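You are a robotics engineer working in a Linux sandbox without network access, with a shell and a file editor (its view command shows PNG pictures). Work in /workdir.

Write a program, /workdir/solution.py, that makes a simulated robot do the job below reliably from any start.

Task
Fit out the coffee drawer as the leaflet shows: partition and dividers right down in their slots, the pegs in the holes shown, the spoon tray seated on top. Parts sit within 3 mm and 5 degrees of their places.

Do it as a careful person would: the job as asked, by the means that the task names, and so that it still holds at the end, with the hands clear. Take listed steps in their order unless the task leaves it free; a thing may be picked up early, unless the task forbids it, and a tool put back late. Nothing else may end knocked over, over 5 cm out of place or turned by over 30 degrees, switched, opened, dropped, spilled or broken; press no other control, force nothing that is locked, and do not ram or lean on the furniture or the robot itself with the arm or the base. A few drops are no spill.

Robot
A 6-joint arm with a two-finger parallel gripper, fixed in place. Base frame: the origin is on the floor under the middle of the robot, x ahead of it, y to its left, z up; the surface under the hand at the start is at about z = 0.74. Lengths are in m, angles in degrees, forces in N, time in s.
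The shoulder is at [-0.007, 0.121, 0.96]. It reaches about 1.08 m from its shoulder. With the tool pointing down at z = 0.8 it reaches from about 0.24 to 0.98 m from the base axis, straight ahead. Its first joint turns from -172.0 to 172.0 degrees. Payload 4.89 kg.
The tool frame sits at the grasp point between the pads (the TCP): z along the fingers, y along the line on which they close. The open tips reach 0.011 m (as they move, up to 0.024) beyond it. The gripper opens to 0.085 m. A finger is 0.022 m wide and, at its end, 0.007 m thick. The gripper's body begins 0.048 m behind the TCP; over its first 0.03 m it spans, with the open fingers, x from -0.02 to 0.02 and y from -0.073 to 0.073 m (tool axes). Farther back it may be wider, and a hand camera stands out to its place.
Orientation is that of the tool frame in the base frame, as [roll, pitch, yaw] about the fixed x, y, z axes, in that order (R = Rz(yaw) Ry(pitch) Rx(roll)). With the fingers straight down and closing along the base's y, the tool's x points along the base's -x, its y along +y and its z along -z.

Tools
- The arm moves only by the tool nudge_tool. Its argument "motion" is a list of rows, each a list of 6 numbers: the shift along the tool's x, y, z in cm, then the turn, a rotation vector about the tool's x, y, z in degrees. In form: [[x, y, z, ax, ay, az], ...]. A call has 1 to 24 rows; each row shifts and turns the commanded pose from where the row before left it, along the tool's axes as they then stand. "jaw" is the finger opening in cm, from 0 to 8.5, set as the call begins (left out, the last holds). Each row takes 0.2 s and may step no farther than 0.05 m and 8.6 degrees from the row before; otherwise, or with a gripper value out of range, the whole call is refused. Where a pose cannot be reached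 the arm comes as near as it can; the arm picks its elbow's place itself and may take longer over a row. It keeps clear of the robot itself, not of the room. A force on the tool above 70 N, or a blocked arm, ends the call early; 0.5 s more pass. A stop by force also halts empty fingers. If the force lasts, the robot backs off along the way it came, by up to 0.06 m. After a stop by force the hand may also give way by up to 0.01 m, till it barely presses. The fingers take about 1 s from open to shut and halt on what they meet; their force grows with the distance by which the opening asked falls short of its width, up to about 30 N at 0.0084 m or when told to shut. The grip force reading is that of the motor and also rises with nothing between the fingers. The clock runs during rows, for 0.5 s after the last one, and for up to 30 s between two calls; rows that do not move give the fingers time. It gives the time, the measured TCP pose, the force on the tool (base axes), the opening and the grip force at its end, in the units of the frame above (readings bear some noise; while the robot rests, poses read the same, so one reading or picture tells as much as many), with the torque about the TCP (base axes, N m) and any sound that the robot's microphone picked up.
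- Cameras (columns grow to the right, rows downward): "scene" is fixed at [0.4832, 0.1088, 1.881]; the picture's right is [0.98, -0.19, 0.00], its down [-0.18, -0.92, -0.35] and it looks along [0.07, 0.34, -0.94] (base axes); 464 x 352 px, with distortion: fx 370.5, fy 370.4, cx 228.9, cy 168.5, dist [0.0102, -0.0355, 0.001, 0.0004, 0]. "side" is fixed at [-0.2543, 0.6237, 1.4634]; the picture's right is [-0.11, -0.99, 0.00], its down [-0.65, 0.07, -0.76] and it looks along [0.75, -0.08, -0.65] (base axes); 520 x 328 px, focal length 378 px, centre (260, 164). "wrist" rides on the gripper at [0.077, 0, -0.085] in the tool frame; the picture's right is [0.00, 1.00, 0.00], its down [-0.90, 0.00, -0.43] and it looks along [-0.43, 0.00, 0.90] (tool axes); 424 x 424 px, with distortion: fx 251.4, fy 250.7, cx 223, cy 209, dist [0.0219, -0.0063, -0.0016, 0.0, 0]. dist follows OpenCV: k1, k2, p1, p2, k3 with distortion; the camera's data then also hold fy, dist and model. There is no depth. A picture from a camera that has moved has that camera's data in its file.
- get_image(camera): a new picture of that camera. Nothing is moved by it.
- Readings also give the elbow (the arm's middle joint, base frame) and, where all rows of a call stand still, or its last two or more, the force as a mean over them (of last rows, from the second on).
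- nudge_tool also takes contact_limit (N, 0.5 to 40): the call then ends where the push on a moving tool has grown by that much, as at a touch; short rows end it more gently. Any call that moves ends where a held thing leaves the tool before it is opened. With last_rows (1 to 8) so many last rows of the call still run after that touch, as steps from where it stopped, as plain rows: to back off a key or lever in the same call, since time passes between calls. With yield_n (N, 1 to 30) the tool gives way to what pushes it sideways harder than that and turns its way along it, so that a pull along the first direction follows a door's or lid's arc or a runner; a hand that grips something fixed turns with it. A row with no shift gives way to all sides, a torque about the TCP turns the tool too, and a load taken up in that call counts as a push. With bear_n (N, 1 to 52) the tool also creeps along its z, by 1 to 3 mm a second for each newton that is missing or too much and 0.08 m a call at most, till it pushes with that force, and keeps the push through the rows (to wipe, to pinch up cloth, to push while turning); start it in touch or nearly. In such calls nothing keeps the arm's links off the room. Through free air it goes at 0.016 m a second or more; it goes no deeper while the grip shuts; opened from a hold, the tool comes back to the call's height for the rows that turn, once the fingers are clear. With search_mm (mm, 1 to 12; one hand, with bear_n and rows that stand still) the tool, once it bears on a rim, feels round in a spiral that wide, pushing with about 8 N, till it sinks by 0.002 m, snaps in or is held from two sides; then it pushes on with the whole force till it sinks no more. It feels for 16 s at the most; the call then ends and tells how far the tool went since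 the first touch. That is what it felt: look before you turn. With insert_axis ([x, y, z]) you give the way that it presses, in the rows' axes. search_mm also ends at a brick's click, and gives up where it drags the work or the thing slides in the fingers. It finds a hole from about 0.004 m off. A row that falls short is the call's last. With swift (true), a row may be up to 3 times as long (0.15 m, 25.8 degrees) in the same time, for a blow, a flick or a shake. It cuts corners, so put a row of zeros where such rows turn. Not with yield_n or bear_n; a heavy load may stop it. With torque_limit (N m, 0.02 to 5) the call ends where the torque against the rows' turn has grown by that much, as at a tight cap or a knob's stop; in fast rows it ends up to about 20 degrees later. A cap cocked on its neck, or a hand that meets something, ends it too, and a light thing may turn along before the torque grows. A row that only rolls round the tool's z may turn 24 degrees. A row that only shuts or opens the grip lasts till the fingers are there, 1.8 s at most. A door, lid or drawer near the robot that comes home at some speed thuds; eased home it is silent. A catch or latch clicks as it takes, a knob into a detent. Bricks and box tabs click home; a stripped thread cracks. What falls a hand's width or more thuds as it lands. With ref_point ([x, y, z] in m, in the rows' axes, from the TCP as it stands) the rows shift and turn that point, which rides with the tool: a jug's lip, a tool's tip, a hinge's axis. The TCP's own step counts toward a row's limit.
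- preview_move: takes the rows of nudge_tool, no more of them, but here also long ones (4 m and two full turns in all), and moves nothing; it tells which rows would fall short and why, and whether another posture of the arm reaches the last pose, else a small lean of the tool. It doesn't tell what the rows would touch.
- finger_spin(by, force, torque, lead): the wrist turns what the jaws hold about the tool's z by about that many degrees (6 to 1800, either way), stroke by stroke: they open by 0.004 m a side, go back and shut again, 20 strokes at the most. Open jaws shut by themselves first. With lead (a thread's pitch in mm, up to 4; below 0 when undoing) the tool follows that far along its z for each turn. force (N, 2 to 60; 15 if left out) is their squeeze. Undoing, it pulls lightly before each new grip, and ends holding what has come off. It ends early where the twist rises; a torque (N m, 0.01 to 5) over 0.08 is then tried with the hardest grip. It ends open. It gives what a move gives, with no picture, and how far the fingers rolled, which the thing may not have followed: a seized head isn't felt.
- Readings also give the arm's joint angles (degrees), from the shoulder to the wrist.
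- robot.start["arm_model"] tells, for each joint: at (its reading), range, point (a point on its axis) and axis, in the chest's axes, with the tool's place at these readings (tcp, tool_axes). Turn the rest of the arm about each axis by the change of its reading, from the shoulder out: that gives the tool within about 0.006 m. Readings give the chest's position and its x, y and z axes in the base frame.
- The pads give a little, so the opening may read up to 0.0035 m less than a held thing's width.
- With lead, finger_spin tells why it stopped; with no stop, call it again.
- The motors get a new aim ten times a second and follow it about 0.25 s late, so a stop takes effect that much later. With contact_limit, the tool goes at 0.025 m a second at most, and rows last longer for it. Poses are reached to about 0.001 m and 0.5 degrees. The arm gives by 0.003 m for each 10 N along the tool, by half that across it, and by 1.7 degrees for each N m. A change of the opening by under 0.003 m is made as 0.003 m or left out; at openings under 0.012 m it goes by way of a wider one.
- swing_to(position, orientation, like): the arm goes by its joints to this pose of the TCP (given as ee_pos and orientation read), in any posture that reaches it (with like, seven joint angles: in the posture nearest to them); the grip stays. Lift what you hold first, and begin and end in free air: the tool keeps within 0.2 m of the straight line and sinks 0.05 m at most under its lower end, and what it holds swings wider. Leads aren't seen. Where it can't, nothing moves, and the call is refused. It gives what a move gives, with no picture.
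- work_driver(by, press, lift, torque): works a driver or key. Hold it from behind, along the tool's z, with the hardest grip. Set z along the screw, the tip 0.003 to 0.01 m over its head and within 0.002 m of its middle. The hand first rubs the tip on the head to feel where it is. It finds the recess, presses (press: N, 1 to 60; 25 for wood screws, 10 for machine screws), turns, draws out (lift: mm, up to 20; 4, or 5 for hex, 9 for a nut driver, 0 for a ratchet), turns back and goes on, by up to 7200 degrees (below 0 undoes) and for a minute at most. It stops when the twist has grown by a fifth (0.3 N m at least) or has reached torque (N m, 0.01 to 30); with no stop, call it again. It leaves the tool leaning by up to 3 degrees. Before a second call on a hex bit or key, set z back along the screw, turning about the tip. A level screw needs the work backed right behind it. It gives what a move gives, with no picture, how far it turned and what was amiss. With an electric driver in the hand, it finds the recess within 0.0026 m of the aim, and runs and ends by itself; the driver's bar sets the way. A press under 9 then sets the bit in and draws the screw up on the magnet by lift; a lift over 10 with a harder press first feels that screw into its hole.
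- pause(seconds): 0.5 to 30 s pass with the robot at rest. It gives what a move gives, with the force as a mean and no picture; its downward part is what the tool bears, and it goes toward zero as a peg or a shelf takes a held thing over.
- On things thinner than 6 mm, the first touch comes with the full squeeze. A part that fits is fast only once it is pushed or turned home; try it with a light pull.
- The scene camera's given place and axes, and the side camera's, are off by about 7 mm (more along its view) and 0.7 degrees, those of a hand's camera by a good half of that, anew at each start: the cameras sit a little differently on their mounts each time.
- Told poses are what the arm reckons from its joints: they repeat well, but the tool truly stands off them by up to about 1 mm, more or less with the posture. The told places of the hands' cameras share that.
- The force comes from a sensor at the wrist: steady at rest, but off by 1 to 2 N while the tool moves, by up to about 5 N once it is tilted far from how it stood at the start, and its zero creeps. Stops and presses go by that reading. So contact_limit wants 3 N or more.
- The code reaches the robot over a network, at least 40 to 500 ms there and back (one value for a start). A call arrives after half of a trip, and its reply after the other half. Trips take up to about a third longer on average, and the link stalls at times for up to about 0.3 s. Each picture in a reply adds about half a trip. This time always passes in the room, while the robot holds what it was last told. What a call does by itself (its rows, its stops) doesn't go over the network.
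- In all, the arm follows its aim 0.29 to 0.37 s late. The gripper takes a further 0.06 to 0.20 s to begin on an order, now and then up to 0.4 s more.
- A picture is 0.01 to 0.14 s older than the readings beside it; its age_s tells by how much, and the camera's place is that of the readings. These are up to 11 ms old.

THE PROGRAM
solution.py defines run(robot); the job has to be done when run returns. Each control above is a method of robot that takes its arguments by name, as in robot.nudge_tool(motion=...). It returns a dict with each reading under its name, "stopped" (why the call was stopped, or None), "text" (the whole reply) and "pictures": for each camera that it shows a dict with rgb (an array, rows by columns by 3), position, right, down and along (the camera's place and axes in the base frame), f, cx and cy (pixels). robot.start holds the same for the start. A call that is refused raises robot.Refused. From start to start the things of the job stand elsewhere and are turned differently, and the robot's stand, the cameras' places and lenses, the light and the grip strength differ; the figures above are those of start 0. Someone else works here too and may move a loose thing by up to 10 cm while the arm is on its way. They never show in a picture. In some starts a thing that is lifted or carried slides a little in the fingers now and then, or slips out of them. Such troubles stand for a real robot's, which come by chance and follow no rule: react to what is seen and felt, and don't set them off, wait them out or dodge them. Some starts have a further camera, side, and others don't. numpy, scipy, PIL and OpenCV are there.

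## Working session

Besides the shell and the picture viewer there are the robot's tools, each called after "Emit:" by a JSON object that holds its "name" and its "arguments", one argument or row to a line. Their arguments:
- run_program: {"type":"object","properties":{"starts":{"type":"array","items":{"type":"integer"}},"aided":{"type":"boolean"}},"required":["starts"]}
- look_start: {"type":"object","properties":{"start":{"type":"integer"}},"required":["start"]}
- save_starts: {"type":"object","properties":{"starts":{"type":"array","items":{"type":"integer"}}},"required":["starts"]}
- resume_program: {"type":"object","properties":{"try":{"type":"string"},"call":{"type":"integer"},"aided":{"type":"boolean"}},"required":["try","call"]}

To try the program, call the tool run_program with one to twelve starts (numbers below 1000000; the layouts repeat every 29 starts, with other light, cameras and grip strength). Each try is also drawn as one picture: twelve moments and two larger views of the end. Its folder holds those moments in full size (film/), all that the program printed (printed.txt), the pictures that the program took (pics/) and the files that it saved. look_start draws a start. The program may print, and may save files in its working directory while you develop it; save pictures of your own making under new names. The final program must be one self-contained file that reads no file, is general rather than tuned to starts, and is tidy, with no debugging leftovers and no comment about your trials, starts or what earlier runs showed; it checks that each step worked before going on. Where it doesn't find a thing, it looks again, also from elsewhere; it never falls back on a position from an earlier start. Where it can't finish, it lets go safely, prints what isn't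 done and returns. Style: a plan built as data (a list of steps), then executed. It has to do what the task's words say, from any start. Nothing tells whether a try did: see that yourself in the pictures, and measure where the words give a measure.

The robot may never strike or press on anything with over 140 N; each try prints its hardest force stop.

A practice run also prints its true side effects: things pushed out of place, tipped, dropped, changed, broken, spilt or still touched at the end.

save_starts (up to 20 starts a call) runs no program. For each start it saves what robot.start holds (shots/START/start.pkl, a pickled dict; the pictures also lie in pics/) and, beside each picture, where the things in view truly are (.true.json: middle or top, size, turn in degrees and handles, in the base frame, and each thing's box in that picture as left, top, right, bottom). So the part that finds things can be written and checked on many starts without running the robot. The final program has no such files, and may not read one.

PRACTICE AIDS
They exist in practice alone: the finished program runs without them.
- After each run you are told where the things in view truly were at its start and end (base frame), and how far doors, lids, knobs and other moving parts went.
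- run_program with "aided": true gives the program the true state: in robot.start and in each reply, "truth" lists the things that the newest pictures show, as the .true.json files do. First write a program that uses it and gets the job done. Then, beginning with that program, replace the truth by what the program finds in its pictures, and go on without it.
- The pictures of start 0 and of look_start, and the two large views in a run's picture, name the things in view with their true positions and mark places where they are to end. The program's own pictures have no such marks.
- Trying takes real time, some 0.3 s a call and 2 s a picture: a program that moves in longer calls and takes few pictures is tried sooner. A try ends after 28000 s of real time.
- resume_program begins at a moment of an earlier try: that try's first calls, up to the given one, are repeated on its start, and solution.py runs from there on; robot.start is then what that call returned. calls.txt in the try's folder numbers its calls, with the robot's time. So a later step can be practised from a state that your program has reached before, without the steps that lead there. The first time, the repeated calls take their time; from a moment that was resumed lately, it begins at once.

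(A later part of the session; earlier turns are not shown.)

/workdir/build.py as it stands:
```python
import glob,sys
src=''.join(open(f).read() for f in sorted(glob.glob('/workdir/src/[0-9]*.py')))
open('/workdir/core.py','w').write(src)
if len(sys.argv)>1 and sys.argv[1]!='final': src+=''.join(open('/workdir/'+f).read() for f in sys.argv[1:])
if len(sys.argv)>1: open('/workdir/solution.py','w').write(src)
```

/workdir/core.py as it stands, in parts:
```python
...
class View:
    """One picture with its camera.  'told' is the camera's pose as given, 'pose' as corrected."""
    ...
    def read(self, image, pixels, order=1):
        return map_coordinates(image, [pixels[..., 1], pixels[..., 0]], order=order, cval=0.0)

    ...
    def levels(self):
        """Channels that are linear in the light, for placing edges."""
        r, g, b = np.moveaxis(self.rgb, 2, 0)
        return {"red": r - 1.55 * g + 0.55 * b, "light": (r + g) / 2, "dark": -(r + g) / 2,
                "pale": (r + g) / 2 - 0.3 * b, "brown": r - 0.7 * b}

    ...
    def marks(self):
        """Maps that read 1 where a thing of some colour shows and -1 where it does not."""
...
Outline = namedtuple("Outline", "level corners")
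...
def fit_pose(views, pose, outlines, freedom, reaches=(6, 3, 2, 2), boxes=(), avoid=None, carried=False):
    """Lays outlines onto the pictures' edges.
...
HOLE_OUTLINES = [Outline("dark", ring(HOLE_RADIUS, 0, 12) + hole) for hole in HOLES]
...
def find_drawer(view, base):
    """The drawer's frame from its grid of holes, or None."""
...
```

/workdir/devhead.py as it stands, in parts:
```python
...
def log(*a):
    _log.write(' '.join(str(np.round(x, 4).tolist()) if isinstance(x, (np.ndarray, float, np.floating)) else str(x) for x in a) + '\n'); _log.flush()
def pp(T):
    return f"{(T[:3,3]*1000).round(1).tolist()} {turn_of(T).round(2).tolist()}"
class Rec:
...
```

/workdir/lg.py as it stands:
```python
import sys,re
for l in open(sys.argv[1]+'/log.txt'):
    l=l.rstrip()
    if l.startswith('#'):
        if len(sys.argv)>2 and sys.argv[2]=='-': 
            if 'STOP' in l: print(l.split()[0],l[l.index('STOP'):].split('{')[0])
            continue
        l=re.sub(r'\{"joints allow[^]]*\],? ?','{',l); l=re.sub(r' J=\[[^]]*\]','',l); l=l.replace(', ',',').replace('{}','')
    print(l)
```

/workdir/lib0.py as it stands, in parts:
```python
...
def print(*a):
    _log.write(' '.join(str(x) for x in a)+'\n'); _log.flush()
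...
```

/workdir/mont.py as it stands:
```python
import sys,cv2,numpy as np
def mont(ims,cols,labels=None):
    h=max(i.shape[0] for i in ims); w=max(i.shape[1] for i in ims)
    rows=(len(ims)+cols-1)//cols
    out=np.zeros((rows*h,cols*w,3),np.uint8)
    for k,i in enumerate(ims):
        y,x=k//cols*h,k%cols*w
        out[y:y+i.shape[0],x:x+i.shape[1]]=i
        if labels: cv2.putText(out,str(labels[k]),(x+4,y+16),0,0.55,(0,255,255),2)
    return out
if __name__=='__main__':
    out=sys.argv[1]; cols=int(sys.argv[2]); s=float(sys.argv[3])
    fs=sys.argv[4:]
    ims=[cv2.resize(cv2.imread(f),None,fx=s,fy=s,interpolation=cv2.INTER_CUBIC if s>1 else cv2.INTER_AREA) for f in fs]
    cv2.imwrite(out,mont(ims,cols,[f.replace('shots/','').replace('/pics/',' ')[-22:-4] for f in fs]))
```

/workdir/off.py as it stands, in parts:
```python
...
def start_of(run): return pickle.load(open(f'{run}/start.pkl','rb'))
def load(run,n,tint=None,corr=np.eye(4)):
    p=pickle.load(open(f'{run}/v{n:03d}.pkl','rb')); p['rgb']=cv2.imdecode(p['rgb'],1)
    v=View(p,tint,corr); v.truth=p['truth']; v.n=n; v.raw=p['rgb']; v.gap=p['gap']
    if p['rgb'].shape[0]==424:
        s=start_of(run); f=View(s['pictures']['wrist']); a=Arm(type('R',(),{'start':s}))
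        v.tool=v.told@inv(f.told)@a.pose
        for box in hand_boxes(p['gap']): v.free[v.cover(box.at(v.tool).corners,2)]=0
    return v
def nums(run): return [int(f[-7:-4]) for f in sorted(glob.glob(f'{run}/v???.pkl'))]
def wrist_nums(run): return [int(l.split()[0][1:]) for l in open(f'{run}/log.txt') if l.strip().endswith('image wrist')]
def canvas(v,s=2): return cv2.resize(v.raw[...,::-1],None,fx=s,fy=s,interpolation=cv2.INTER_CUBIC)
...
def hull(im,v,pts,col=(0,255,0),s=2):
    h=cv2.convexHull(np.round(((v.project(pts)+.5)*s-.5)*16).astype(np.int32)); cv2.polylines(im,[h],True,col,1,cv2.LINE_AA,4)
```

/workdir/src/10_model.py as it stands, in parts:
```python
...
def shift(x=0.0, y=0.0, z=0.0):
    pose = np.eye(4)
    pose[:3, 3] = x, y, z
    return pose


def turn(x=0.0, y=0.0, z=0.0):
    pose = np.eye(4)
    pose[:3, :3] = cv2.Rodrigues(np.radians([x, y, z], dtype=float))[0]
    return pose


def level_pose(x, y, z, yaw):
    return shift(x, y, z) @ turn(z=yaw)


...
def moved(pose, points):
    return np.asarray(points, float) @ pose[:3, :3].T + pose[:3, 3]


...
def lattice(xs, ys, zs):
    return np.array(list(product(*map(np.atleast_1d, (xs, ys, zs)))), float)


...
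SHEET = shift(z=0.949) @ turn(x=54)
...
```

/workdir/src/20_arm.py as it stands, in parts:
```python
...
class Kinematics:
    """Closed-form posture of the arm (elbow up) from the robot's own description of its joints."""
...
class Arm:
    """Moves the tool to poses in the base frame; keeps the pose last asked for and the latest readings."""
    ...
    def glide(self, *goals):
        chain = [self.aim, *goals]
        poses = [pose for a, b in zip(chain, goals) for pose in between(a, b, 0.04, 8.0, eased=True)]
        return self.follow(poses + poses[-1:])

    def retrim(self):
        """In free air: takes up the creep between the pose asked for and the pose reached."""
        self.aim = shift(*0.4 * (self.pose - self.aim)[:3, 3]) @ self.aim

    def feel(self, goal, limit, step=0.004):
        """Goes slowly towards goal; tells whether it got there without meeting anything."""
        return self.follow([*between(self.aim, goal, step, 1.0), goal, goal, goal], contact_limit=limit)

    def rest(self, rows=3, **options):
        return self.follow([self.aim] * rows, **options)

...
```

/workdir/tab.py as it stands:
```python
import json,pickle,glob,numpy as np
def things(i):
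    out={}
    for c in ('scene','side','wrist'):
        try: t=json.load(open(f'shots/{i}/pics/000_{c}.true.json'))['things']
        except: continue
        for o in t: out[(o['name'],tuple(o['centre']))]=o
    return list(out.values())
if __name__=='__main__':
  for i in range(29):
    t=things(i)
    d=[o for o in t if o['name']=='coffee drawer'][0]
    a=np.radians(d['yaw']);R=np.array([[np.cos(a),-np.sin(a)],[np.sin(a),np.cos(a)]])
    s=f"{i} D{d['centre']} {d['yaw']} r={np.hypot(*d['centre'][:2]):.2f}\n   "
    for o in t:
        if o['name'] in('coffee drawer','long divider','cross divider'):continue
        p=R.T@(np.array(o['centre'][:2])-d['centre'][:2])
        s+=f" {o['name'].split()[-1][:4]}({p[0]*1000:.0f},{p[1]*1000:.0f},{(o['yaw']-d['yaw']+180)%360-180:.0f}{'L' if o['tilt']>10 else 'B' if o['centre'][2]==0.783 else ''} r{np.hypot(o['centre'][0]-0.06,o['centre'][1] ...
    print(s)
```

View /workdir/v/a.png

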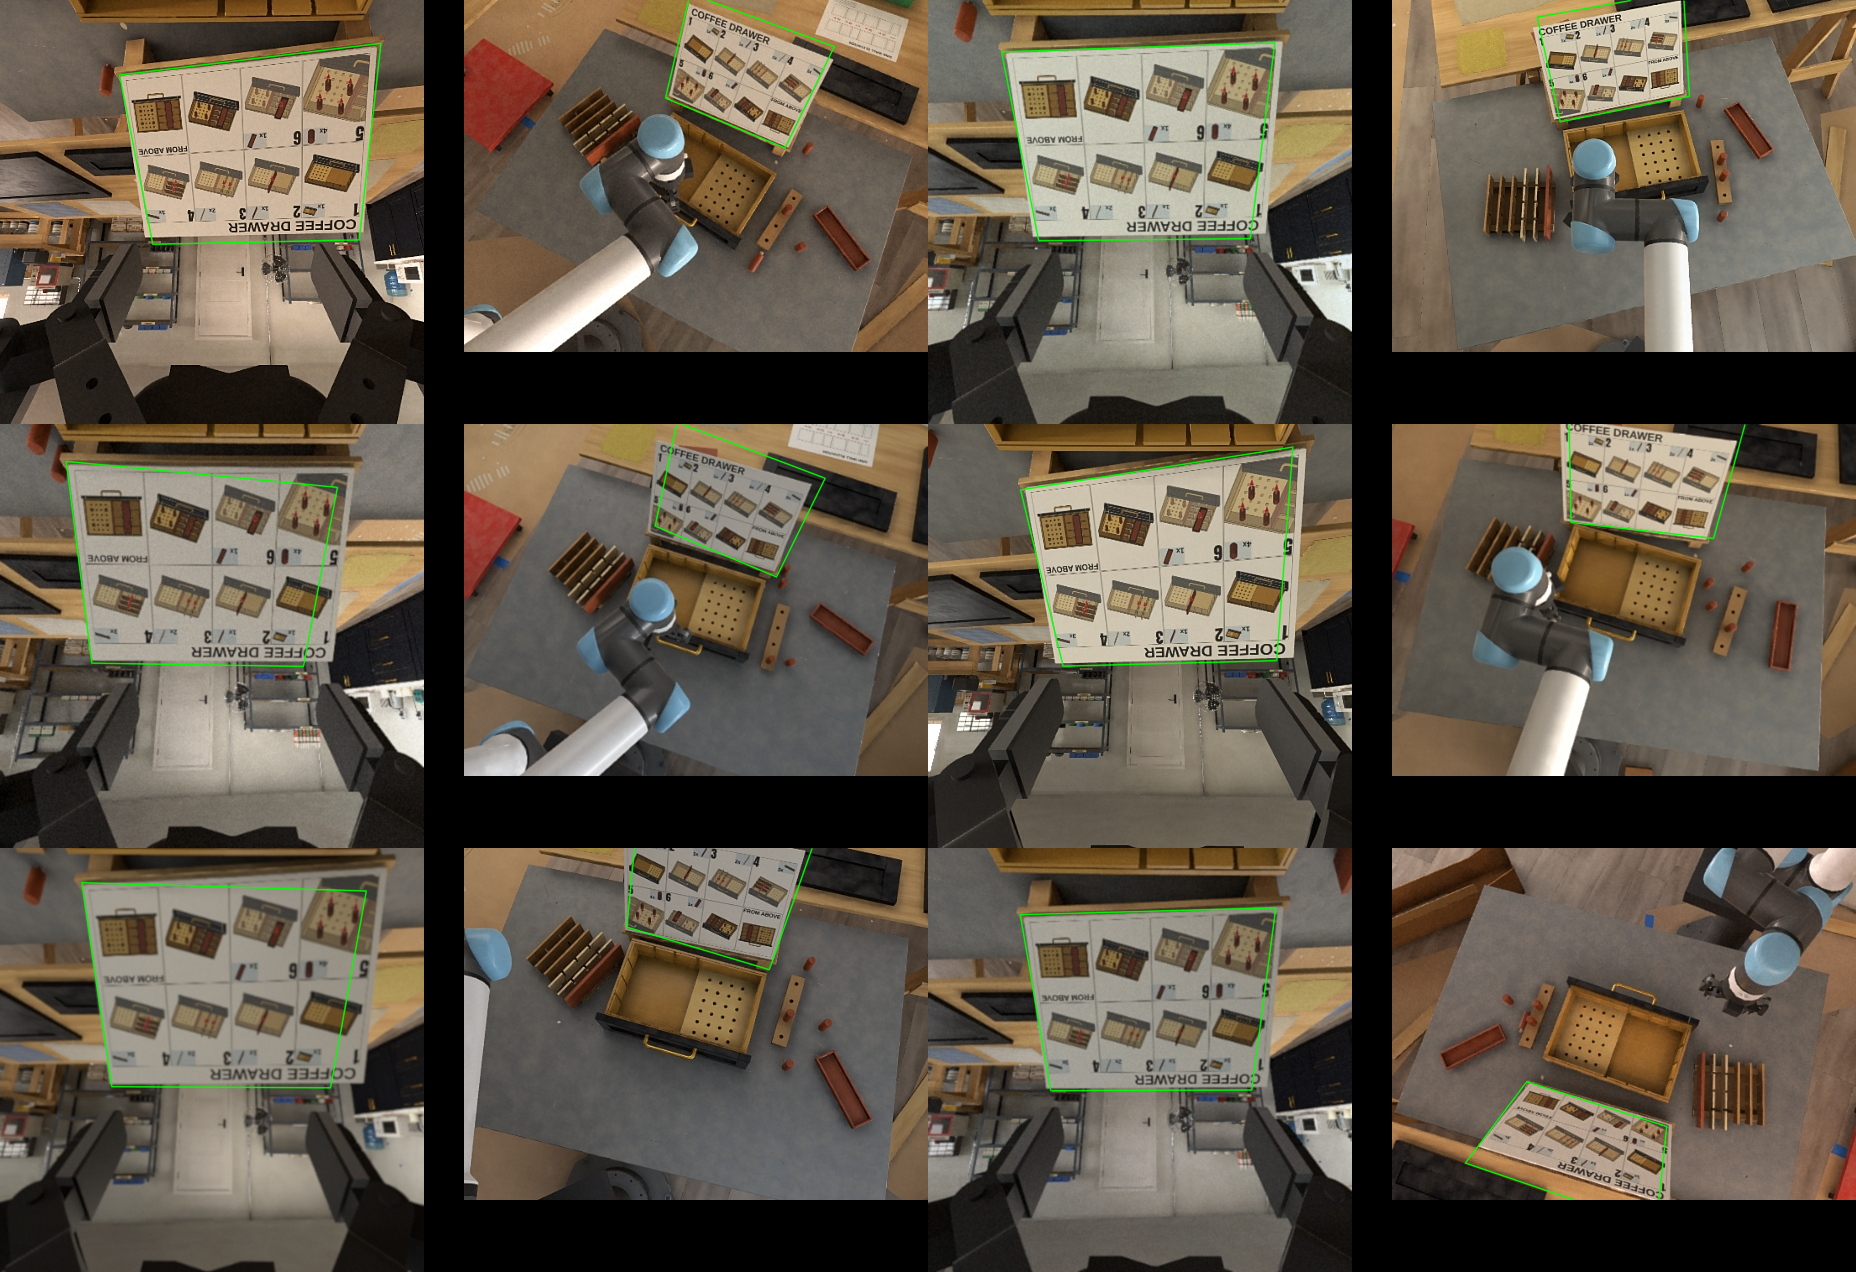

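```bash
cd /workdir && cat > a4.py <<'E'
from off import *
import re
from tab import things
def quad(v):
    w=(v.marks['white']>0)&(v.free>0)
    return w
ims=[]
for run in sorted(glob.glob('runs/019*'))+sorted(glob.glob('runs/018*')):
    L=open(run+'/log.txt').read().split('\n')
    n=None; lf=None
    for l in L:
        if l.endswith('image wrist') and lf is None: n=int(l.split()[0][1:])
        if l.startswith('leaflet') and lf is None: lf=[float(x) for x in re.findall(r'-?[\d.]+',l)]
        if l.startswith('cal'): c=[float(x) for x in re.findall(r'-?[\d.]+',l)]
    if lf is None: continue
    corr=shift(*np.array(c[1:4])/1000)@turn(*c[4:7]); D=level_pose(c[7]/1000,c[8]/1000,0,c[12])
    v=load(run,n,corr=corr); s=start_of(run)
    sc=View(s['pictures']['scene']); sc.raw=s['pictures']['scene']['rgb']
    f=fit_pose([sc],find_drawer(sc,Kinematics(s).base) if find_drawer(sc,Kinematics(s).base) is not None else D,HOLE_OUTLINES,(0.01,0.01,0,0,0,2),(2,2))
    sc.pose=D@inv(f.pose)@sc.pose
    views=[v,sc]+[load(run,m,corr=corr) for m in wrist_nums(run)[1:8]]
    for w in views: w.levels['blue']=w.rgb[...,2]
    T=D@level_pose(lf[0]/1000,lf[1]/1000,0,lf[5])@SHEET
    res=[]
    for scale in np.arange(0.94,1.2,0.02):
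      best=None
      for dx in (0,-0.025):
        o=[Outline('blue',lattice((-.21*scale,.21*scale),(-.164*scale,.164*scale),0))]
        f=fit_pose(views[:1],T@shift(dx,.164*(scale-1)),o,(.03,.03,.03,5,5,5),(25,15,8,4,2))
        f=fit_pose(views,f.pose,o,(.03,.03,.03,5,5,5),(8,4,2,2))
        res.append((f.count,scale,f))
    cnt,scale,f=max(res,key=lambda r:r[0])
    P=inv(D)@f.pose
    print(run,round(scale,2),cnt,round(f.support,2),(P[:3,3]*1000).round(),Rotation.from_matrix(P[:3,:3]).as_euler('xyz',degrees=True).round(1),'bottom',(moved(P,(0,-.164*scale,0))*1000).round())
    for w in views[:2]:
        im=canvas(w,1); hull(im,w,moved(f.pose,lattice((-.21*scale,.21*scale),(-.164*scale,.164*scale),0)),s=1); ims.append(im)
cv2.imwrite('v/a.png',mont(ims,4))
E
python3 a4.py; cat shots/6/pics/*scene.true.json | head -c 1500
```

```text
runs/019_start0 1.0 951 0.7 [-135.  292.  946.] [49.1 -0.1  7.1] bottom [-121.  186.  822.]
runs/019_start11 1.02 1117 0.72 [-96. 266. 945.] [47.   0.2  0.1] bottom [-96. 152. 823.]
runs/019_start2 1.0 950 0.67 [-121.  300.  948.] [49.3 -0.1  8.2] bottom [-106.  194.  824.]
runs/019_start4 1.02 986 0.67 [-111.  295.  947.] [47.8 -0.2  3.1] bottom [-105.  183.  823.]
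runs/019_start5 1.0 1185 0.77 [-100.  274.  946.] [48.8  0.1  2.1] bottom [-96. 166. 822.]
runs/019_start6 1.04 1307 0.71 [-95. 273. 944.] [45.4 -0.  -0.1] bottom [-95. 154. 823.]
runs/019_start7 1.02 1047 0.71 [-127.  260.  945.] [47.3 -0.1  8.6] bottom [-110.  148.  823.]
runs/019_start8 1.18 1100 0.66 [-73. 250. 988.] [59.  -0.   3.6] bottom [-67. 151. 823.]
runs/019_start9 1.04 1031 0.69 [-109.  299.  945.] [45.7 -0.2  3.1] bottom [-102.  180.  823.]
runs/018_start1 1.1 1024 0.65 [-103.  304.  938.] [42.6  0.1  1.9] bottom [-99. 172. 816.]
runs/018_start3 1.06 1199 0.73 [-93. 279. 944.] [44.1 -0.1 -0.2] bottom [-94. 154. 823.]
{"time_s": 0.0, "things": [{"name": "coffee drawer", "centre": [0.661, -0.064, 0.793], "size": [0.41, 0.289, 0.106], "yaw": -82.0, "tilt": 0, "foot_top_z": [0.74, 0.846], "handles": [[0.526, -0.083, 0.831]], "box": [162, 120, 302, 240]}, {"name": "drawer partition", "centre": [0.612, 0.202, 0.781], "size": [0.216, 0.009, 0.07], "yaw": -13.0, "tilt": 0, "foot_top_z": [0.746, 0.816], "box": [118, 132, 171, 190]}, {"name": "long divider", "centre": [0.62, 0.238, 0.771], "size": [0.216, 0.006, 0.05], "yaw": -13.0, "tilt": 0, "foot_top_z": [0.746, 0.796], "box": [112, 128, 163, 183]}, {"name": "long divider", "centre": [0.628, 0.273, 0.771], "size": [0.216, 0.006, 0.05], "yaw": -13.0, "tilt": 0, "foot_top_z": [0.746, 0.796], "box": [104, 121, 154, 176]}, {"name": "cross divider", "centre": [0.636, 0.308, 0.771], "size": [0.178, 0.006, 0.05], "yaw": -13.0, "tilt": 0, "foot_top_z": [0.746, 0.796], "box": [100, 119, 142, 165]}, {"name": "cross divider", "centre": [0.644, 0.343, 0.771], "size": [0.178, 0.006, 0.05], "yaw": -13.0, "tilt": 0, "foot_top_z": [0.746, 0.796], "box": [91, 113, 135, 158]}, {"name": "cross divider", "centre": [0.652, 0.378, 0.771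], "size": [0.178, 0.006, 0.05], "yaw": -13.0, "tilt": 0, "foot_top_z": [0.746, 0.796], "box": [84, 107, 127, 152]}, {"name": "saucer peg", "centre": [0.622, -0.347, 0.783], "size": [0.022, 0.022, 0.069], "yaw": -82.0, "tilt": 0, "foot_top_z": [0.749, 0.818], "box": [301, 231, 312, 241]}, {"name": "saucer peg", "centre": [0.643, -0.404
```

```bash
cd /workdir && cat > a5.py <<'E'
from off import *
run='runs/019_start6'
ns=wrist_nums(run)
print(ns)
sel=[n for n in ns if 244<n<275][:12]
cv2.imwrite('v/a.png',mont([canvas(load(run,n),1) for n in sel],4,sel))
E
python3 a5.py
```

```text
[2, 4, 6, 8, 10, 12, 14, 16, 18, 20, 23, 25, 27, 29, 31, 35, 43, 54, 56, 59, 67, 78, 80, 83, 91, 102, 104, 107, 115, 130, 132, 135, 143, 158, 160, 163, 171, 186, 188, 191, 196, 204, 206, 209, 214, 222, 224, 227, 233, 241, 243, 246, 253, 255, 257, 260, 262, 264, 266, 268, 270, 273, 280, 282, 284, 287, 289, 291, 293, 295, 297, 300, 307, 309, 311, 314, 316, 318, 320, 322, 324, 327, 334, 336, 338, 341, 343, 345, 347, 349, 351, 354, 361, 363, 365, 368, 370, 372, 374, 376, 378, 381, 387, 413, 415, 419, 421, 427, 435, 437]
```

View /workdir/v/a.png

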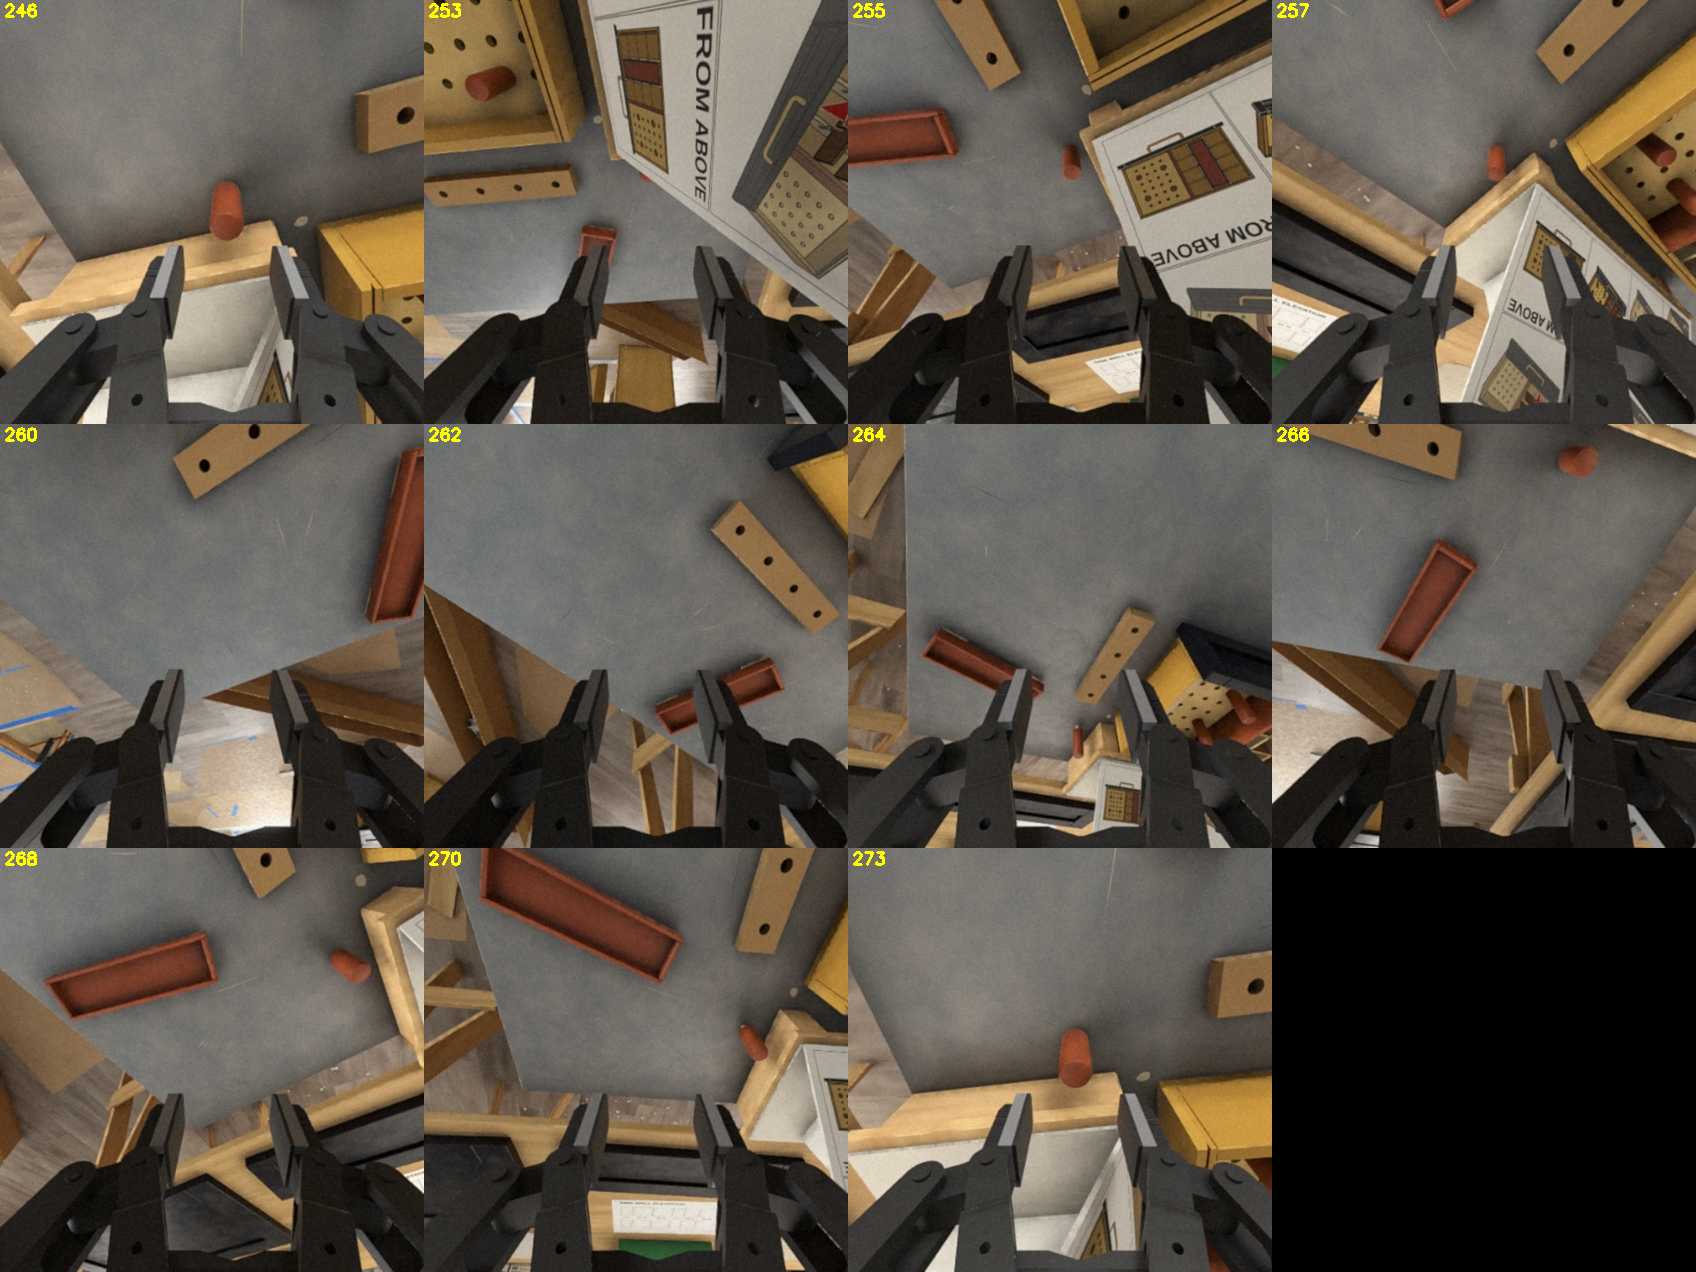

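```bash
cd /workdir
python3 lg.py runs/019_start0 | awk '/^#206 /,/^#226 /' | cut -c1-200 | sed 's/{"joints.*//; s/STOP.*/STOP/' ; echo ...;  python3 lg.py runs/019_start0 | awk '/^#326 /,/^#336 /' | cut -c1-220| sed 's/{"joints.*//'; for s in 2 7; do python3 lg.py runs/019_start$s | grep -B4 "left the tool" | cut -c1-200 | grep -v TROUBLE; done
```

```text
#206 image wrist
track [-0.8, 0.0, 0.0] [0.0, 0.0, -0.22] 0.986 352
verify front cross divider [-0.0, 1.5, -0.9] [-0.6, 0.04, 0.42] 0.9534 450
take peg [-0.0, 0.0, 24.2] [0.0, 180.0, 0.0] 0.044 7.8698
#207 nudge rows=1 {'jaw': 4.4} t=503.9 p=[0.4695,0.4771,0.9477] o=[-179.9,22.3,-108.0] F=[0.0,0.6,0.3] M=[-0.09,0.06,-0.05] gap=0.0439 g=0.1  {'mean force': [0.08,0.6,0.37],"joints allow a turn about 
#208 nudge rows=20  t=509.1 p=[0.8275,0.2169,0.8504] o=[179.8,0.1,-163.4] F=[-0.4,-0.1,0.1] M=[0.0,-0.06,0.01] gap=0.0439 g=0.0  
#209 image wrist
seen peg [-0.6, -1.8, 0.0] [0.0, 0.0, 0.0] 0.8333 90
#210 nudge rows=13 {'contact_limit': 6} t=513.4 p=[0.8243,0.2141,0.8036] o=[179.8,0.1,-163.4] F=[0.3,0.3,0.8] M=[-0.05,0.06,0.02] gap=0.0439 g=0.0  {'mean force': [0.21,0.28,0.48],"joints allow a turn
#211 nudge rows=1 {'jaw': 0.0} t=515.4 p=[0.8243,0.2141,0.8036] o=[179.8,0.1,-163.4] F=[0.2,0.5,0.7] M=[-0.08,0.04,0.03] gap=0.0216 g=30.3  {'mean force': [0.22,0.31,0.71],"joints allow a turn about t
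#212 nudge rows=3  t=517.0 p=[0.8242,0.2138,0.8339] o=[179.8,0.1,-163.4] F=[-0.2,-0.3,-1.1] M=[0.04,-0.04,0.0] gap=0.0216 g=29.8  
#213 nudge rows=20  t=522.3 p=[0.65,0.4887,0.8626] o=[179.6,0.1,-178.2] F=[-0.2,-0.7,0.0] M=[0.09,-0.02,0.02] gap=0.0216 g=29.7  
#214 image wrist
inhand [0.4, -0.1, 1.0] [0.0, -1.82, -0.0] 0.9206 58
rim ('[-0.0, -1.6, 0.0] [0.0, 0.0, -0.06]', 1.0, 51)
#215 nudge rows=5  t=525.1 p=[0.6506,0.4883,0.8376] o=[179.7,0.5,-178.2] F=[0.0,0.1,0.5] M=[-0.01,0.02,0.01] gap=0.0216 g=30.1  
#216 nudge rows=3  t=526.9 p=[0.6505,0.4884,0.8377] o=[179.7,0.5,-178.2] F=[-0.2,0.0,0.1] M=[0.0,-0.01,0.0] gap=0.0216 g=29.8  {'mean force': [-0.12,-0.04,0.14],"joints allow a turn about the tool's z
#217 nudge rows=7 {'contact_limit': 7} t=529.0 p=[0.6505,0.4883,0.8274] o=[179.7,0.5,-178.2] F=[0.2,-0.3,0.6] M=[0.05,0.0,0.02] gap=0.0216 g=29.8 STOP
  stage 0.006 False 10.3 [1.2, -1.3, -7.1] [-0.05, 0.01, -0.02]
lowered [0.0, 0.0] 10.3054
#218 nudge rows=3  t=530.7 p=[0.6506,0.4882,0.8322] o=[179.7,0.5,-178.2] F=[-0.2,-0.3,-0.6] M=[0.03,-0.02,0.0] gap=0.0216 g=29.6  
#219 nudge rows=3  t=532.4 p=[0.6522,0.488,0.8319] o=[179.7,0.5,-178.2] F=[0.0,0.2,-0.2] M=[-0.05,0.0,0.0] gap=0.0216 g=29.8  
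#220 nudge rows=6 {'contact_limit': 7} t=534.3 p=[0.6522,0.4881,0.8273] o=[179.7,0.5,-178.2] F=[0.2,-0.2,0.6] M=[0.03,0.02,0.02] gap=0.0216 g=29.8 STOP
  stage 0.006 False 10.2 [-0.3, -0.2, -0.5] [-0.03, 0.03, -0.02]
lowered [2.0, 0.0] 10.2054
#221 nudge rows=3  t=535.9 p=[0.6522,0.4883,0.8321] o=[179.7,0.5,-178.2] F=[-0.3,-0.3,-0.1] M=[0.04,-0.02,0.0] gap=0.0216 g=29.4  
#222 nudge rows=3  t=537.6 p=[0.6485,0.4879,0.8319] o=[179.7,0.5,-178.2] F=[0.6,-0.5,0.0] M=[0.07,0.09,0.01] gap=0.0216 g=29.7  
#223 nudge rows=6 {'contact_limit': 7} t=539.9 p=[0.649,0.4874,0.8256] o=[179.8,0.6,-178.2] F=[0.0,-1.5,5.2] M=[-0.07,-0.02,0.01] gap=0.0216 g=29.7  {'mean force': [0.03,-1.38,5.06],"joints allow a tu
  stage 0.006 True 8.5 [-0.1, -1.3, -4.9] [0.07, -0.01, -0.01]
#224 nudge rows=7 {'contact_limit': 7} t=541.4 p=[0.6486,0.4876,0.8247] o=[179.8,0.4,-178.2] F=[-0.6,-0.5,-1.0] M=[-0.03,0.04,0.0] gap=0.0216 g=30.2 STOP
  stage -0.008 False 7.6 [0.5, -0.4, 1.1] [0.03, 0.05, -0.0]
lowered [-2.0, 0.0] 7.6054
#225 nudge rows=3  t=543.1 p=[0.6486,0.4883,0.8321] o=[179.7,0.5,-178.2] F=[-0.2,0.0,0.2] M=[-0.01,-0.01,-0.01] gap=0.0216 g=29.7  
#226 nudge rows=3  t=544.8 p=[0.6546,0.4884,0.8326] o=[179.7,0.5,-178.2] F=[-0.4,-0.4,-0.6] M=[0.06,-0.06,0.0] gap=0.0216 g=29.5  
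...
#326 nudge rows=10  t=754.2 p=[0.6506,0.0973,0.847] o=[179.7,40.5,-117.2] F=[-0.1,0.8,1.4] M=[-0.17,0.11,-0.09] gap=0.0439 g=0.1  
#327 image wrist
seen peg [0.0, -0.6, -0.7] [-0.2, 0.0, -0.0] 0.9333 112
#328 nudge rows=3  t=756.6 p=[0.6497,0.0985,0.8064] o=[179.7,40.5,-117.2] F=[-0.7,0.7,1.9] M=[-0.19,0.07,-0.13] gap=0.0439 g=0.0  
#329 image wrist
seen peg [0.0, -0.0, -0.6] [-0.12, -0.0, -0.0] 0.8947 102
#330 nudge rows=12 {'contact_limit': 6} t=760.7 p=[0.6599,0.1186,0.767] o=[179.7,40.5,-116.7] F=[-0.8,0.6,1.5] M=[-0.16,0.03,-0.15] gap=0.0439 g=0.0  {'mean force': [-0.69,0.72,1.36],"joints allow a turn about the tool's
#331 nudge rows=1 {'jaw': 0.0} t=762.6 p=[0.6599,0.1186,0.767] o=[179.7,40.5,-116.7] F=[-1.0,0.5,1.8] M=[-0.15,0.02,-0.16] gap=0.0221 g=29.8  {'mean force': [-0.91,0.63,1.5],"joints allow a turn about the tool's z of": [
#332 nudge rows=3  t=764.2 p=[0.6596,0.1177,0.7973] o=[179.7,40.5,-116.7] F=[-0.7,0.9,0.8] M=[-0.15,0.02,-0.17] gap=0.0221 g=30.3  
#333 nudge rows=24  t=770.3 p=[0.6471,0.3664,0.9145] o=[-179.2,-48.9,-88.8] F=[-1.6,0.2,-2.7] M=[-0.29,-0.27,0.29] gap=0.0221 g=29.6  
#334 nudge rows=3  t=771.8 p=[0.6478,0.367,0.8548] o=[-179.2,-48.9,-88.8] F=[-2.0,-0.1,-2.7] M=[-0.28,-0.3,0.33] gap=0.0 g=20.8 STOP stopped in row 3: the held thing left the tool; the commanded pose is now the measured 
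TROUBLE front right peg stopped in row 3: the held thing left the tool; the commanded pose is now the measured one
#335 nudge rows=3  t=773.5 p=[0.6477,0.3669,0.8549] o=[-179.2,-48.8,-88.8] F=[-2.0,0.0,-2.9] M=[-0.31,-0.3,0.33] gap=0.0 g=24.8  {'mean force': [-2.07,-0.07,-2.73],"joints allow a turn about the tool's z of": [220.0,-130
LOST peg [46.8, -49.8, 840.1] [0.57, -0.96, 135.56]
#336 nudge rows=24  t=779.6 p=[0.6219,0.3705,0.9636] o=[-175.2,19.3,154.7] F=[-0.9,0.3,-0.6] M=[-0.08,-0.16,0.03] gap=0.0 g=24.5  
seen cross divider [-0.5, 1.1, 0.0] [0.0, 0.0, 0.25] 0.9974 378
#179 nudge rows=13 {'contact_limit': 6} t=359.4 p=[0.1514,0.6973,0.8006] o=[179.9,-0.4,-126.1] F=[0.0,-0.5,1.5] M=[0.08,-0.02,0.0] gap=0.0199 g=0.0  {'mean force': [0.22,-0.54,1.11],"joints allow a tu
#180 nudge rows=1 {'jaw': 0.0} t=360.7 p=[0.1514,0.6972,0.8006] o=[179.9,-0.4,-126.1] F=[0.1,-0.6,1.8] M=[-0.02,0.02,-0.02] gap=0.0059 g=28.9  {'mean force': [0.29,-0.54,1.37],"joints allow a turn abo
#181 nudge rows=3  t=362.0 p=[0.1516,0.6971,0.8304] o=[179.9,-0.4,-126.1] F=[1.0,-0.5,-0.8] M=[0.08,0.1,0.0] gap=0.0059 g=28.2  
#182 nudge rows=23  t=363.6 p=[0.1555,0.6924,0.9111] o=[179.9,-0.5,-127.7] F=[0.8,0.0,0.5] M=[-0.03,0.09,0.0] gap=0.0 g=24.3 STOP stopped in row 5: the held thing left the tool; the commanded pose is 
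#59 image wrist
seen long divider [-0.4, -0.1, 0.0] [0.0, 0.0, 0.05] 0.9519 435
#60 nudge rows=13 {'contact_limit': 6} t=154.8 p=[0.2794,0.6354,0.7945] o=[-179.9,0.3,-143.4] F=[-0.1,0.0,0.2] M=[0.0,-0.01,0.0] gap=0.02 g=0.0  {'mean force': [-0.06,0.19,0.27],"joints allow a turn a
#61 nudge rows=1 {'jaw': 0.0} t=156.8 p=[0.2794,0.6354,0.7946] o=[-179.9,0.3,-143.4] F=[-0.1,0.1,0.6] M=[-0.02,0.0,0.0] gap=0.0059 g=40.5  {'mean force': [-0.07,0.08,0.4],"joints allow a turn about th
#62 nudge rows=3  t=158.5 p=[0.2797,0.6352,0.8245] o=[-179.9,0.3,-143.4] F=[-0.4,0.0,-0.3] M=[-0.02,-0.07,-0.01] gap=0.0 g=33.9 STOP stopped in row 3: the held thing left the tool; the commanded pose 
```

```bash
cd /workdir && for s in 0 5 2 7; do echo == $s; python3 lg.py runs/019_start$s - | grep -E "^(cal|track|verify|butt)" | sed 's/, /,/g' | paste -sd' ' | sed 's/ track/\ntrack/g; s/ butt/\nbutt/g' | cut -c1-200; done; cat > a6.py <<'E'
from off import *
import re,sys
for run in sorted(glob.glob('runs/019*')):
    c=[l for l in open(run+'/log.txt') if l.startswith('cal')]
    if not c: continue
    c=[float(x) for x in re.findall(r'-?[\d.]+',c[0])]; D=level_pose(c[7]/1000,c[8]/1000,0,c[12])
    seen=[]
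    for n in nums(run):
        t=pickle.load(open(f'{run}/v{n:03d}.pkl','rb'))['truth']
        for o in t:
            if o['name']=='coffee drawer':
                k=(tuple(o['centre'][:2]),o['yaw'])
                if not seen or seen[-1][1]!=k: seen.append((n,k))
    print(run,c[1:7],[(n,(moved(inv(D),(*k[0],0))[:2]*1000-(-92.7,-27)).round(1).tolist(),round(k[1]-c[12],1)) for n,k in seen])
E
python3 a6.py
```

```text
== 0
cal 7 [-2.0,2.2,-5.0] [-0.53,0.02,-0.12] [649.4,419.0,-0.5] [-0.0,0.0,-43.78] 0.2809
track [-0.1,0.3,0.0] [0.0,0.0,0.05] 0.9338 691 verify partition [0.0,0.3,-0.3] [1.55,0.07,0.13] 0.6621 390
track [-0.3,0.9,0.0] [0.0,0.0,-0.01] 1.0 467 verify right long divider [-0.3,0.1,-0.2] [-0.03,0.05,-0.04] 0.9825 560
track [-0.0,0.3,0.0] [0.0,0.0,0.12] 1.0 187 verify left long divider [0.9,0.7,-0.1] [0.09,0.08,0.06] 0.9757 562
butt 0.028
track [0.2,0.3,0.0] [0.0,0.0,0.04] 0.9668 291 verify middle cross divider [-0.2,1.0,-0.6] [-1.22,0.05,0.73] 0.9386 443
butt -0.4067
track [0.6,0.2,0.0] [0.0,0.0,0.28] 0.9291 236 verify back cross divider [-2.5,2.0,-1.0] [-0.81,0.0,0.12] 0.9656 449
track [0.0,-0.3,0.0] [0.0,0.0,-0.03] 0.94 235 verify back cross divider [-1.3,2.0,-1.5] [-0.65,0.1,0.14] 0.9505 442
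butt 2.7369
track [-0.8,0.0,0.0] [0.0,0.0,-0.22] 0.986 352 verify front cross divider [-0.0,1.5,-0.9] [-0.6,0.04,0.42] 0.9534 450
track [0.8,-0.7,0.0] [0.0,0.0,-0.01] 0.9251 692 verify back left peg [-0.5,0.0,-1.7] [1.14,0.97,0.0] 0.8543 129
track [0.1,-0.6,0.0] [0.0,0.0,0.01] 0.951 834 verify back right peg [0.1,-0.2,-1.7] [1.13,-0.3,0.0] 0.7239 118
track [-0.9,-0.4,0.0] [0.0,0.0,-0.02] 0.9124 583 verify front left peg [0.0,0.4,-1.7] [1.09,0.85,0.0] 0.7616 115
track [0.3,-0.4,0.0] [0.0,0.0,0.01] 0.9318 642 verify front right peg [0.0,0.0,0.0] [0.0,0.0,0.0] 0.0 0
== 5
cal 7 [-1.5,0.6,2.5] [0.06,0.12,0.04] [624.5,413.0,-1.0] [0.0,0.0,-39.1] 0.178
track [-0.3,-0.3,0.0] [0.0,0.0,0.04] 0.9393 712 verify partition [-0.0,0.3,-0.5] [1.02,0.02,0.1] 0.7295 445
track [-0.5,-0.5,0.0] [0.0,0.0,-0.01] 0.9936 468 verify right long divider [0.7,0.3,-0.8] [-0.18,0.04,0.05] 0.983 578
track [-0.7,-0.4,0.0] [0.0,0.0,0.15] 1.0 181 verify left long divider [1.7,-0.1,-0.7] [-0.03,0.04,-0.06] 0.968 575
butt -1.3797
track [0.1,-0.2,0.0] [0.0,0.0,-0.12] 0.9966 292 verify middle cross divider [-1.3,1.2,-1.1] [-0.67,0.19,-0.13] 0.9689 467
butt -1.6813
track [0.5,0.3,0.0] [0.0,0.0,0.02] 0.9753 237 verify back cross divider [-1.1,1.9,-0.9] [0.1,0.3,0.06] 0.9649 467
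butt -1.2581
track [0.1,-0.3,0.0] [0.0,0.0,-0.13] 0.9908 323 verify front cross divider [-2.2,1.5,-1.0] [0.05,0.28,-0.17] 0.9688 466
track [0.4,-0.1,0.0] [0.0,0.0,-0.1] 0.9907 321 verify front cross divider [-2.8,1.4,-0.8] [-0.16,0.19,-0.19] 0.9729 467
== 2
cal 7 [0.8,2.2,7.8] [0.28,-0.29,0.15] [552.3,355.8,-0.5] [0.0,0.0,-45.9] 0.1916
track [-0.5,-0.5,0.0] [0.0,0.0,0.01] 0.9367 710 verify partition [0.0,0.4,-0.2] [1.02,-0.18,0.08] 0.7308 456
track [-0.6,-1.2,0.0] [0.0,0.0,-0.06] 1.0 465 verify right long divider [0.1,-0.3,-0.3] [0.12,-0.09,0.07] 0.9869 603
track [-0.3,-0.4,0.0] [0.0,0.0,-0.03] 0.9942 170 verify left long divider [-0.4,0.2,-0.4] [0.06,-0.1,0.12] 0.977 594
butt -0.6936
track [-0.2,0.1,0.0] [0.0,0.0,-0.06] 0.965 276 verify middle cross divider [-1.8,-0.4,0.7] [-0.82,0.02,0.34] 0.946 473
butt -0.244
track [-0.2,0.0,0.0] [0.0,0.0,-0.2] 0.9492 224 verify back cross divider [-1.8,-0.5,0.2] [-0.39,-0.03,0.31] 0.9659 482
butt -1.5008
track [0.3,0.0,0.0] [0.0,0.0,0.31] 0.9748 309 verify front cross divider [-0.0,0.0,0.2] [-0.18,0.05,-0.38] 0.9422 473
track [-0.0,0.9,0.0] [0.0,0.0,-0.15] 0.9232 709 verify back left peg [-0.2,-0.1,-1.9] [1.1,0.93,0.0] 0.7702 124
track [0.4,0.6,0.0] [0.0,0.0,0.1] 0.945 842 verify back right peg [0.5,0.0,-1.4] [0.28,-1.24,0.0] 0.7219 122
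track [0.0,-0.5,0.0] [0.0,0.0,0.08] 0.9109 624 verify front left peg [0.0,-0.3,-1.9] [-0.27,0.19,0.0] 0.6626 108
track [0.3,-0.4,0.0] [0.0,0.0,0.02] 0.9408 683 verify front right peg [1.3,-0.2,-2.1] [-0.08,-1.4,0.0] 0.6864 116
track [-0.6,-1.5,0.0] [0.0,0.0,-0.13] 0.9959 242 verify spoon tray [1.3,-0.4,0.1] [5.14,0.14,0.1] 0.7791 508
== 7
cal 7 [-3.3,0.7,10.2] [0.1,-0.29,-0.07] [592.7,384.8,-0.2] [0.0,0.0,-45.79] 0.2758
track [-0.1,0.0,0.0] [0.0,0.0,0.04] 0.9334 715 verify partition [0.0,0.2,0.1] [1.26,-0.04,0.19] 0.7496 476
track [-0.3,-0.1,0.0] [0.0,0.0,0.12] 0.9937 470 verify right long divider [-1.4,0.1,0.2] [0.08,-0.09,0.06] 0.9871 610
track [-0.2,0.2,0.0] [0.0,0.0,0.24] 0.984 185 verify left long divider [0.4,0.6,0.0] [0.11,-0.08,-0.33] 0.9758 605
butt 1.1887
track [0.1,-0.2,0.0] [0.0,0.0,-0.04] 0.9825 280 verify middle cross divider [-0.0,0.6,-0.7] [-1.6,0.22,-0.11] 0.9606 487
butt 0.9025
track [0.4,-0.1,0.0] [0.0,0.0,0.07] 0.9482 238 verify back cross divider [1.2,0.3,-0.5] [-1.0,0.15,-0.43] 0.9591 492
butt 0.8386
butt 0.585
track [-0.4,-0.4,0.0] [0.0,0.0,-0.24] 0.9909 328 verify front cross divider [1.2,-0.0,-0.7] [-0.71,0.17,-0.21] 0.9591 492
track [0.7,0.3,0.0] [0.0,0.0,0.0] 0.9205 706 verify back left peg [0.3,0.2,-1.7] [0.53,0.49,0.0] 0.8485 140
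track [0.9,0.2,0.0] [0.0,0.0,0.04] 0.9467 853 verify back right peg [0.2,0.3,-1.6] [0.31,-1.45,0.0] 0.7558 130
track [-0.2,-0.0,0.0] [0.0,0.0,-0.07] 0.9132 642 verify front left peg [-0.5,-0.1,-1.6] [0.63,1.24,0.0] 0.717 114
track [-0.2,-0.1,0.0] [0.0,0.0,-0.02] 0.9376 691 verify front right peg [0.5,0.1,-1.4] [0.36,-1.08,0.0] 0.7209 124
track [-0.5,0.2,0.0] [0.0,0.0,0.18] 1.0 271 verify spoon tray [0.7,-1.2,0.2] [6.39,0.03,-0.15] 0.8149 537
runs/019_start0 [-2.0, 2.2, -5.0, -0.53, 0.02, -0.12] [(2, [-0.1, 0.4], -0.2)]
runs/019_start11 [-2.5, -2.4, -0.6, 0.18, -0.28, 0.01] [(2, [1.8, -1.0], 0.3)]
runs/019_start2 [0.8, 2.2, 7.8, 0.28, -0.29, 0.15] [(2, [2.3, -1.4], -0.1)]
runs/019_start4 [0.3, -3.1, 3.4, 0.23, -0.28, -0.1] [(2, [0.1, -0.8], 0.3)]
runs/019_start5 [-1.5, 0.6, 2.5, 0.06, 0.12, 0.04] [(2, [1.3, -0.9], 0.1)]
runs/019_start6 [-2.5, -2.1, -0.2, 0.27, 0.14, -0.41] [(2, [1.3, -0.5], -0.2)]
runs/019_start7 [-3.3, 0.7, 10.2, 0.1, -0.29, -0.07] [(2, [0.5, -0.1], -0.2)]
runs/019_start8 [3.7, -3.6, 1.0, 0.07, -0.24, -0.25] [(2, [1.2, -0.8], -0.3), (56, [0.6, -0.1], -0.3), (314, [0.3, -2.9], 0.7)]
runs/019_start9 [-1.2, -2.2, 2.2, 0.02, -0.06, -0.05] [(2, [0.4, 0.2], 0.3)]
```

```bash
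cd /workdir && cat > x1.py <<'E'

def run(robot):
    r=Rec(robot); arm=Arm(r)
    top=arm.aim
    for off in ((0,0),(4,0),(-6,0),(0,4),(3,-4),(-6,3),(7,0)):
        arm.glide(shift(off[0]/1000,off[1]/1000,0)@top)
        arm.feel(shift(z=-0.02)@arm.aim,3)
        arm.rest(2,bear_n=10,search_mm=8)
        log(off,pp(inv(top)@arm.pose),arm.reading['text'][-600:])
        r.get_image(camera='wrist')
        arm.aim=arm.pose
        arm.glide(shift(z=top[2,3]-arm.aim[2,3])@arm.aim)
        arm.retrim()
E
python3 build.py devhead.py x1.py
```

```text
(no output)
```

Emit:
{"name": "resume_program", "arguments": {
  "try": "019_start0",
  "call": 216,
  "aided": true
}}

```text
start 0: the program ran to its end; ended at 649 s after 35 calls; force stops 0; side effects: cd peg1 is still touched; picture: runs/020_start0/film.png
truly, at the start (base frame, m): coffee drawer middle [0.564, 0.464, 0.793], turned -44.0 degrees; drawer partition middle [0.324, 0.658, 0.781], turned 33.0 degrees; long divider middle [0.305, 0.689, 0.771], turned 33.0 degrees; long divider middle [0.285, 0.719, 0.771], turned 33.0 degrees; cross divider middle [0.266, 0.749, 0.771], turned 33.0 degrees; cross divider middle [0.246, 0.779, 0.771], turned 33.0 degrees; cross divider middle [0.226, 0.809, 0.771], turned 33.0 degrees; saucer peg middle [0.691, 0.199, 0.751], turned -46.0 degrees; saucer peg middle [0.824, 0.213, 0.774], turned 97.0 degrees; saucer peg middle [0.814, 0.327, 0.783], turned -46.0 degrees; saucer peg middle [0.938, 0.515, 0.774], turned -103.0 degrees; spoon tray middle [0.959, 0.22, 0.754], turned -158.0 degrees; drilled peg block middle [0.794, 0.308, 0.75], turned -46.0 degrees; leaflet middle [0.752, 0.716, 0.949], turned -37.0 degrees
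truly, at the end (base frame, m): coffee drawer middle [0.564, 0.464, 0.793], turned -44.0 degrees; drawer partition middle [0.583, 0.483, 0.787], turned 46.0 degrees; long divider middle [0.537, 0.529, 0.777], turned 46.0 degrees; long divider middle [0.495, 0.57, 0.777], turned 46.0 degrees; cross divider middle [0.516, 0.55, 0.777], turned -44.0 degrees; cross divider middle [0.553, 0.587, 0.777], turned -44.0 degrees; cross divider middle [0.48, 0.512, 0.777], turned -44.0 degrees; saucer peg middle [0.691, 0.199, 0.751], turned -46.0 degrees; saucer peg middle [0.648, 0.487, 0.806], turned 77.0 degrees; saucer peg middle [0.814, 0.327, 0.783], turned -46.0 degrees; saucer peg middle [0.938, 0.515, 0.774], turned -103.0 degrees; spoon tray middle [0.959, 0.22, 0.754], turned -158.0 degrees; drilled peg block middle [0.794, 0.308, 0.75], turned -46.0 degrees; leaflet middle [0.752, 0.716, 0.949], turned -37.0 degrees
```

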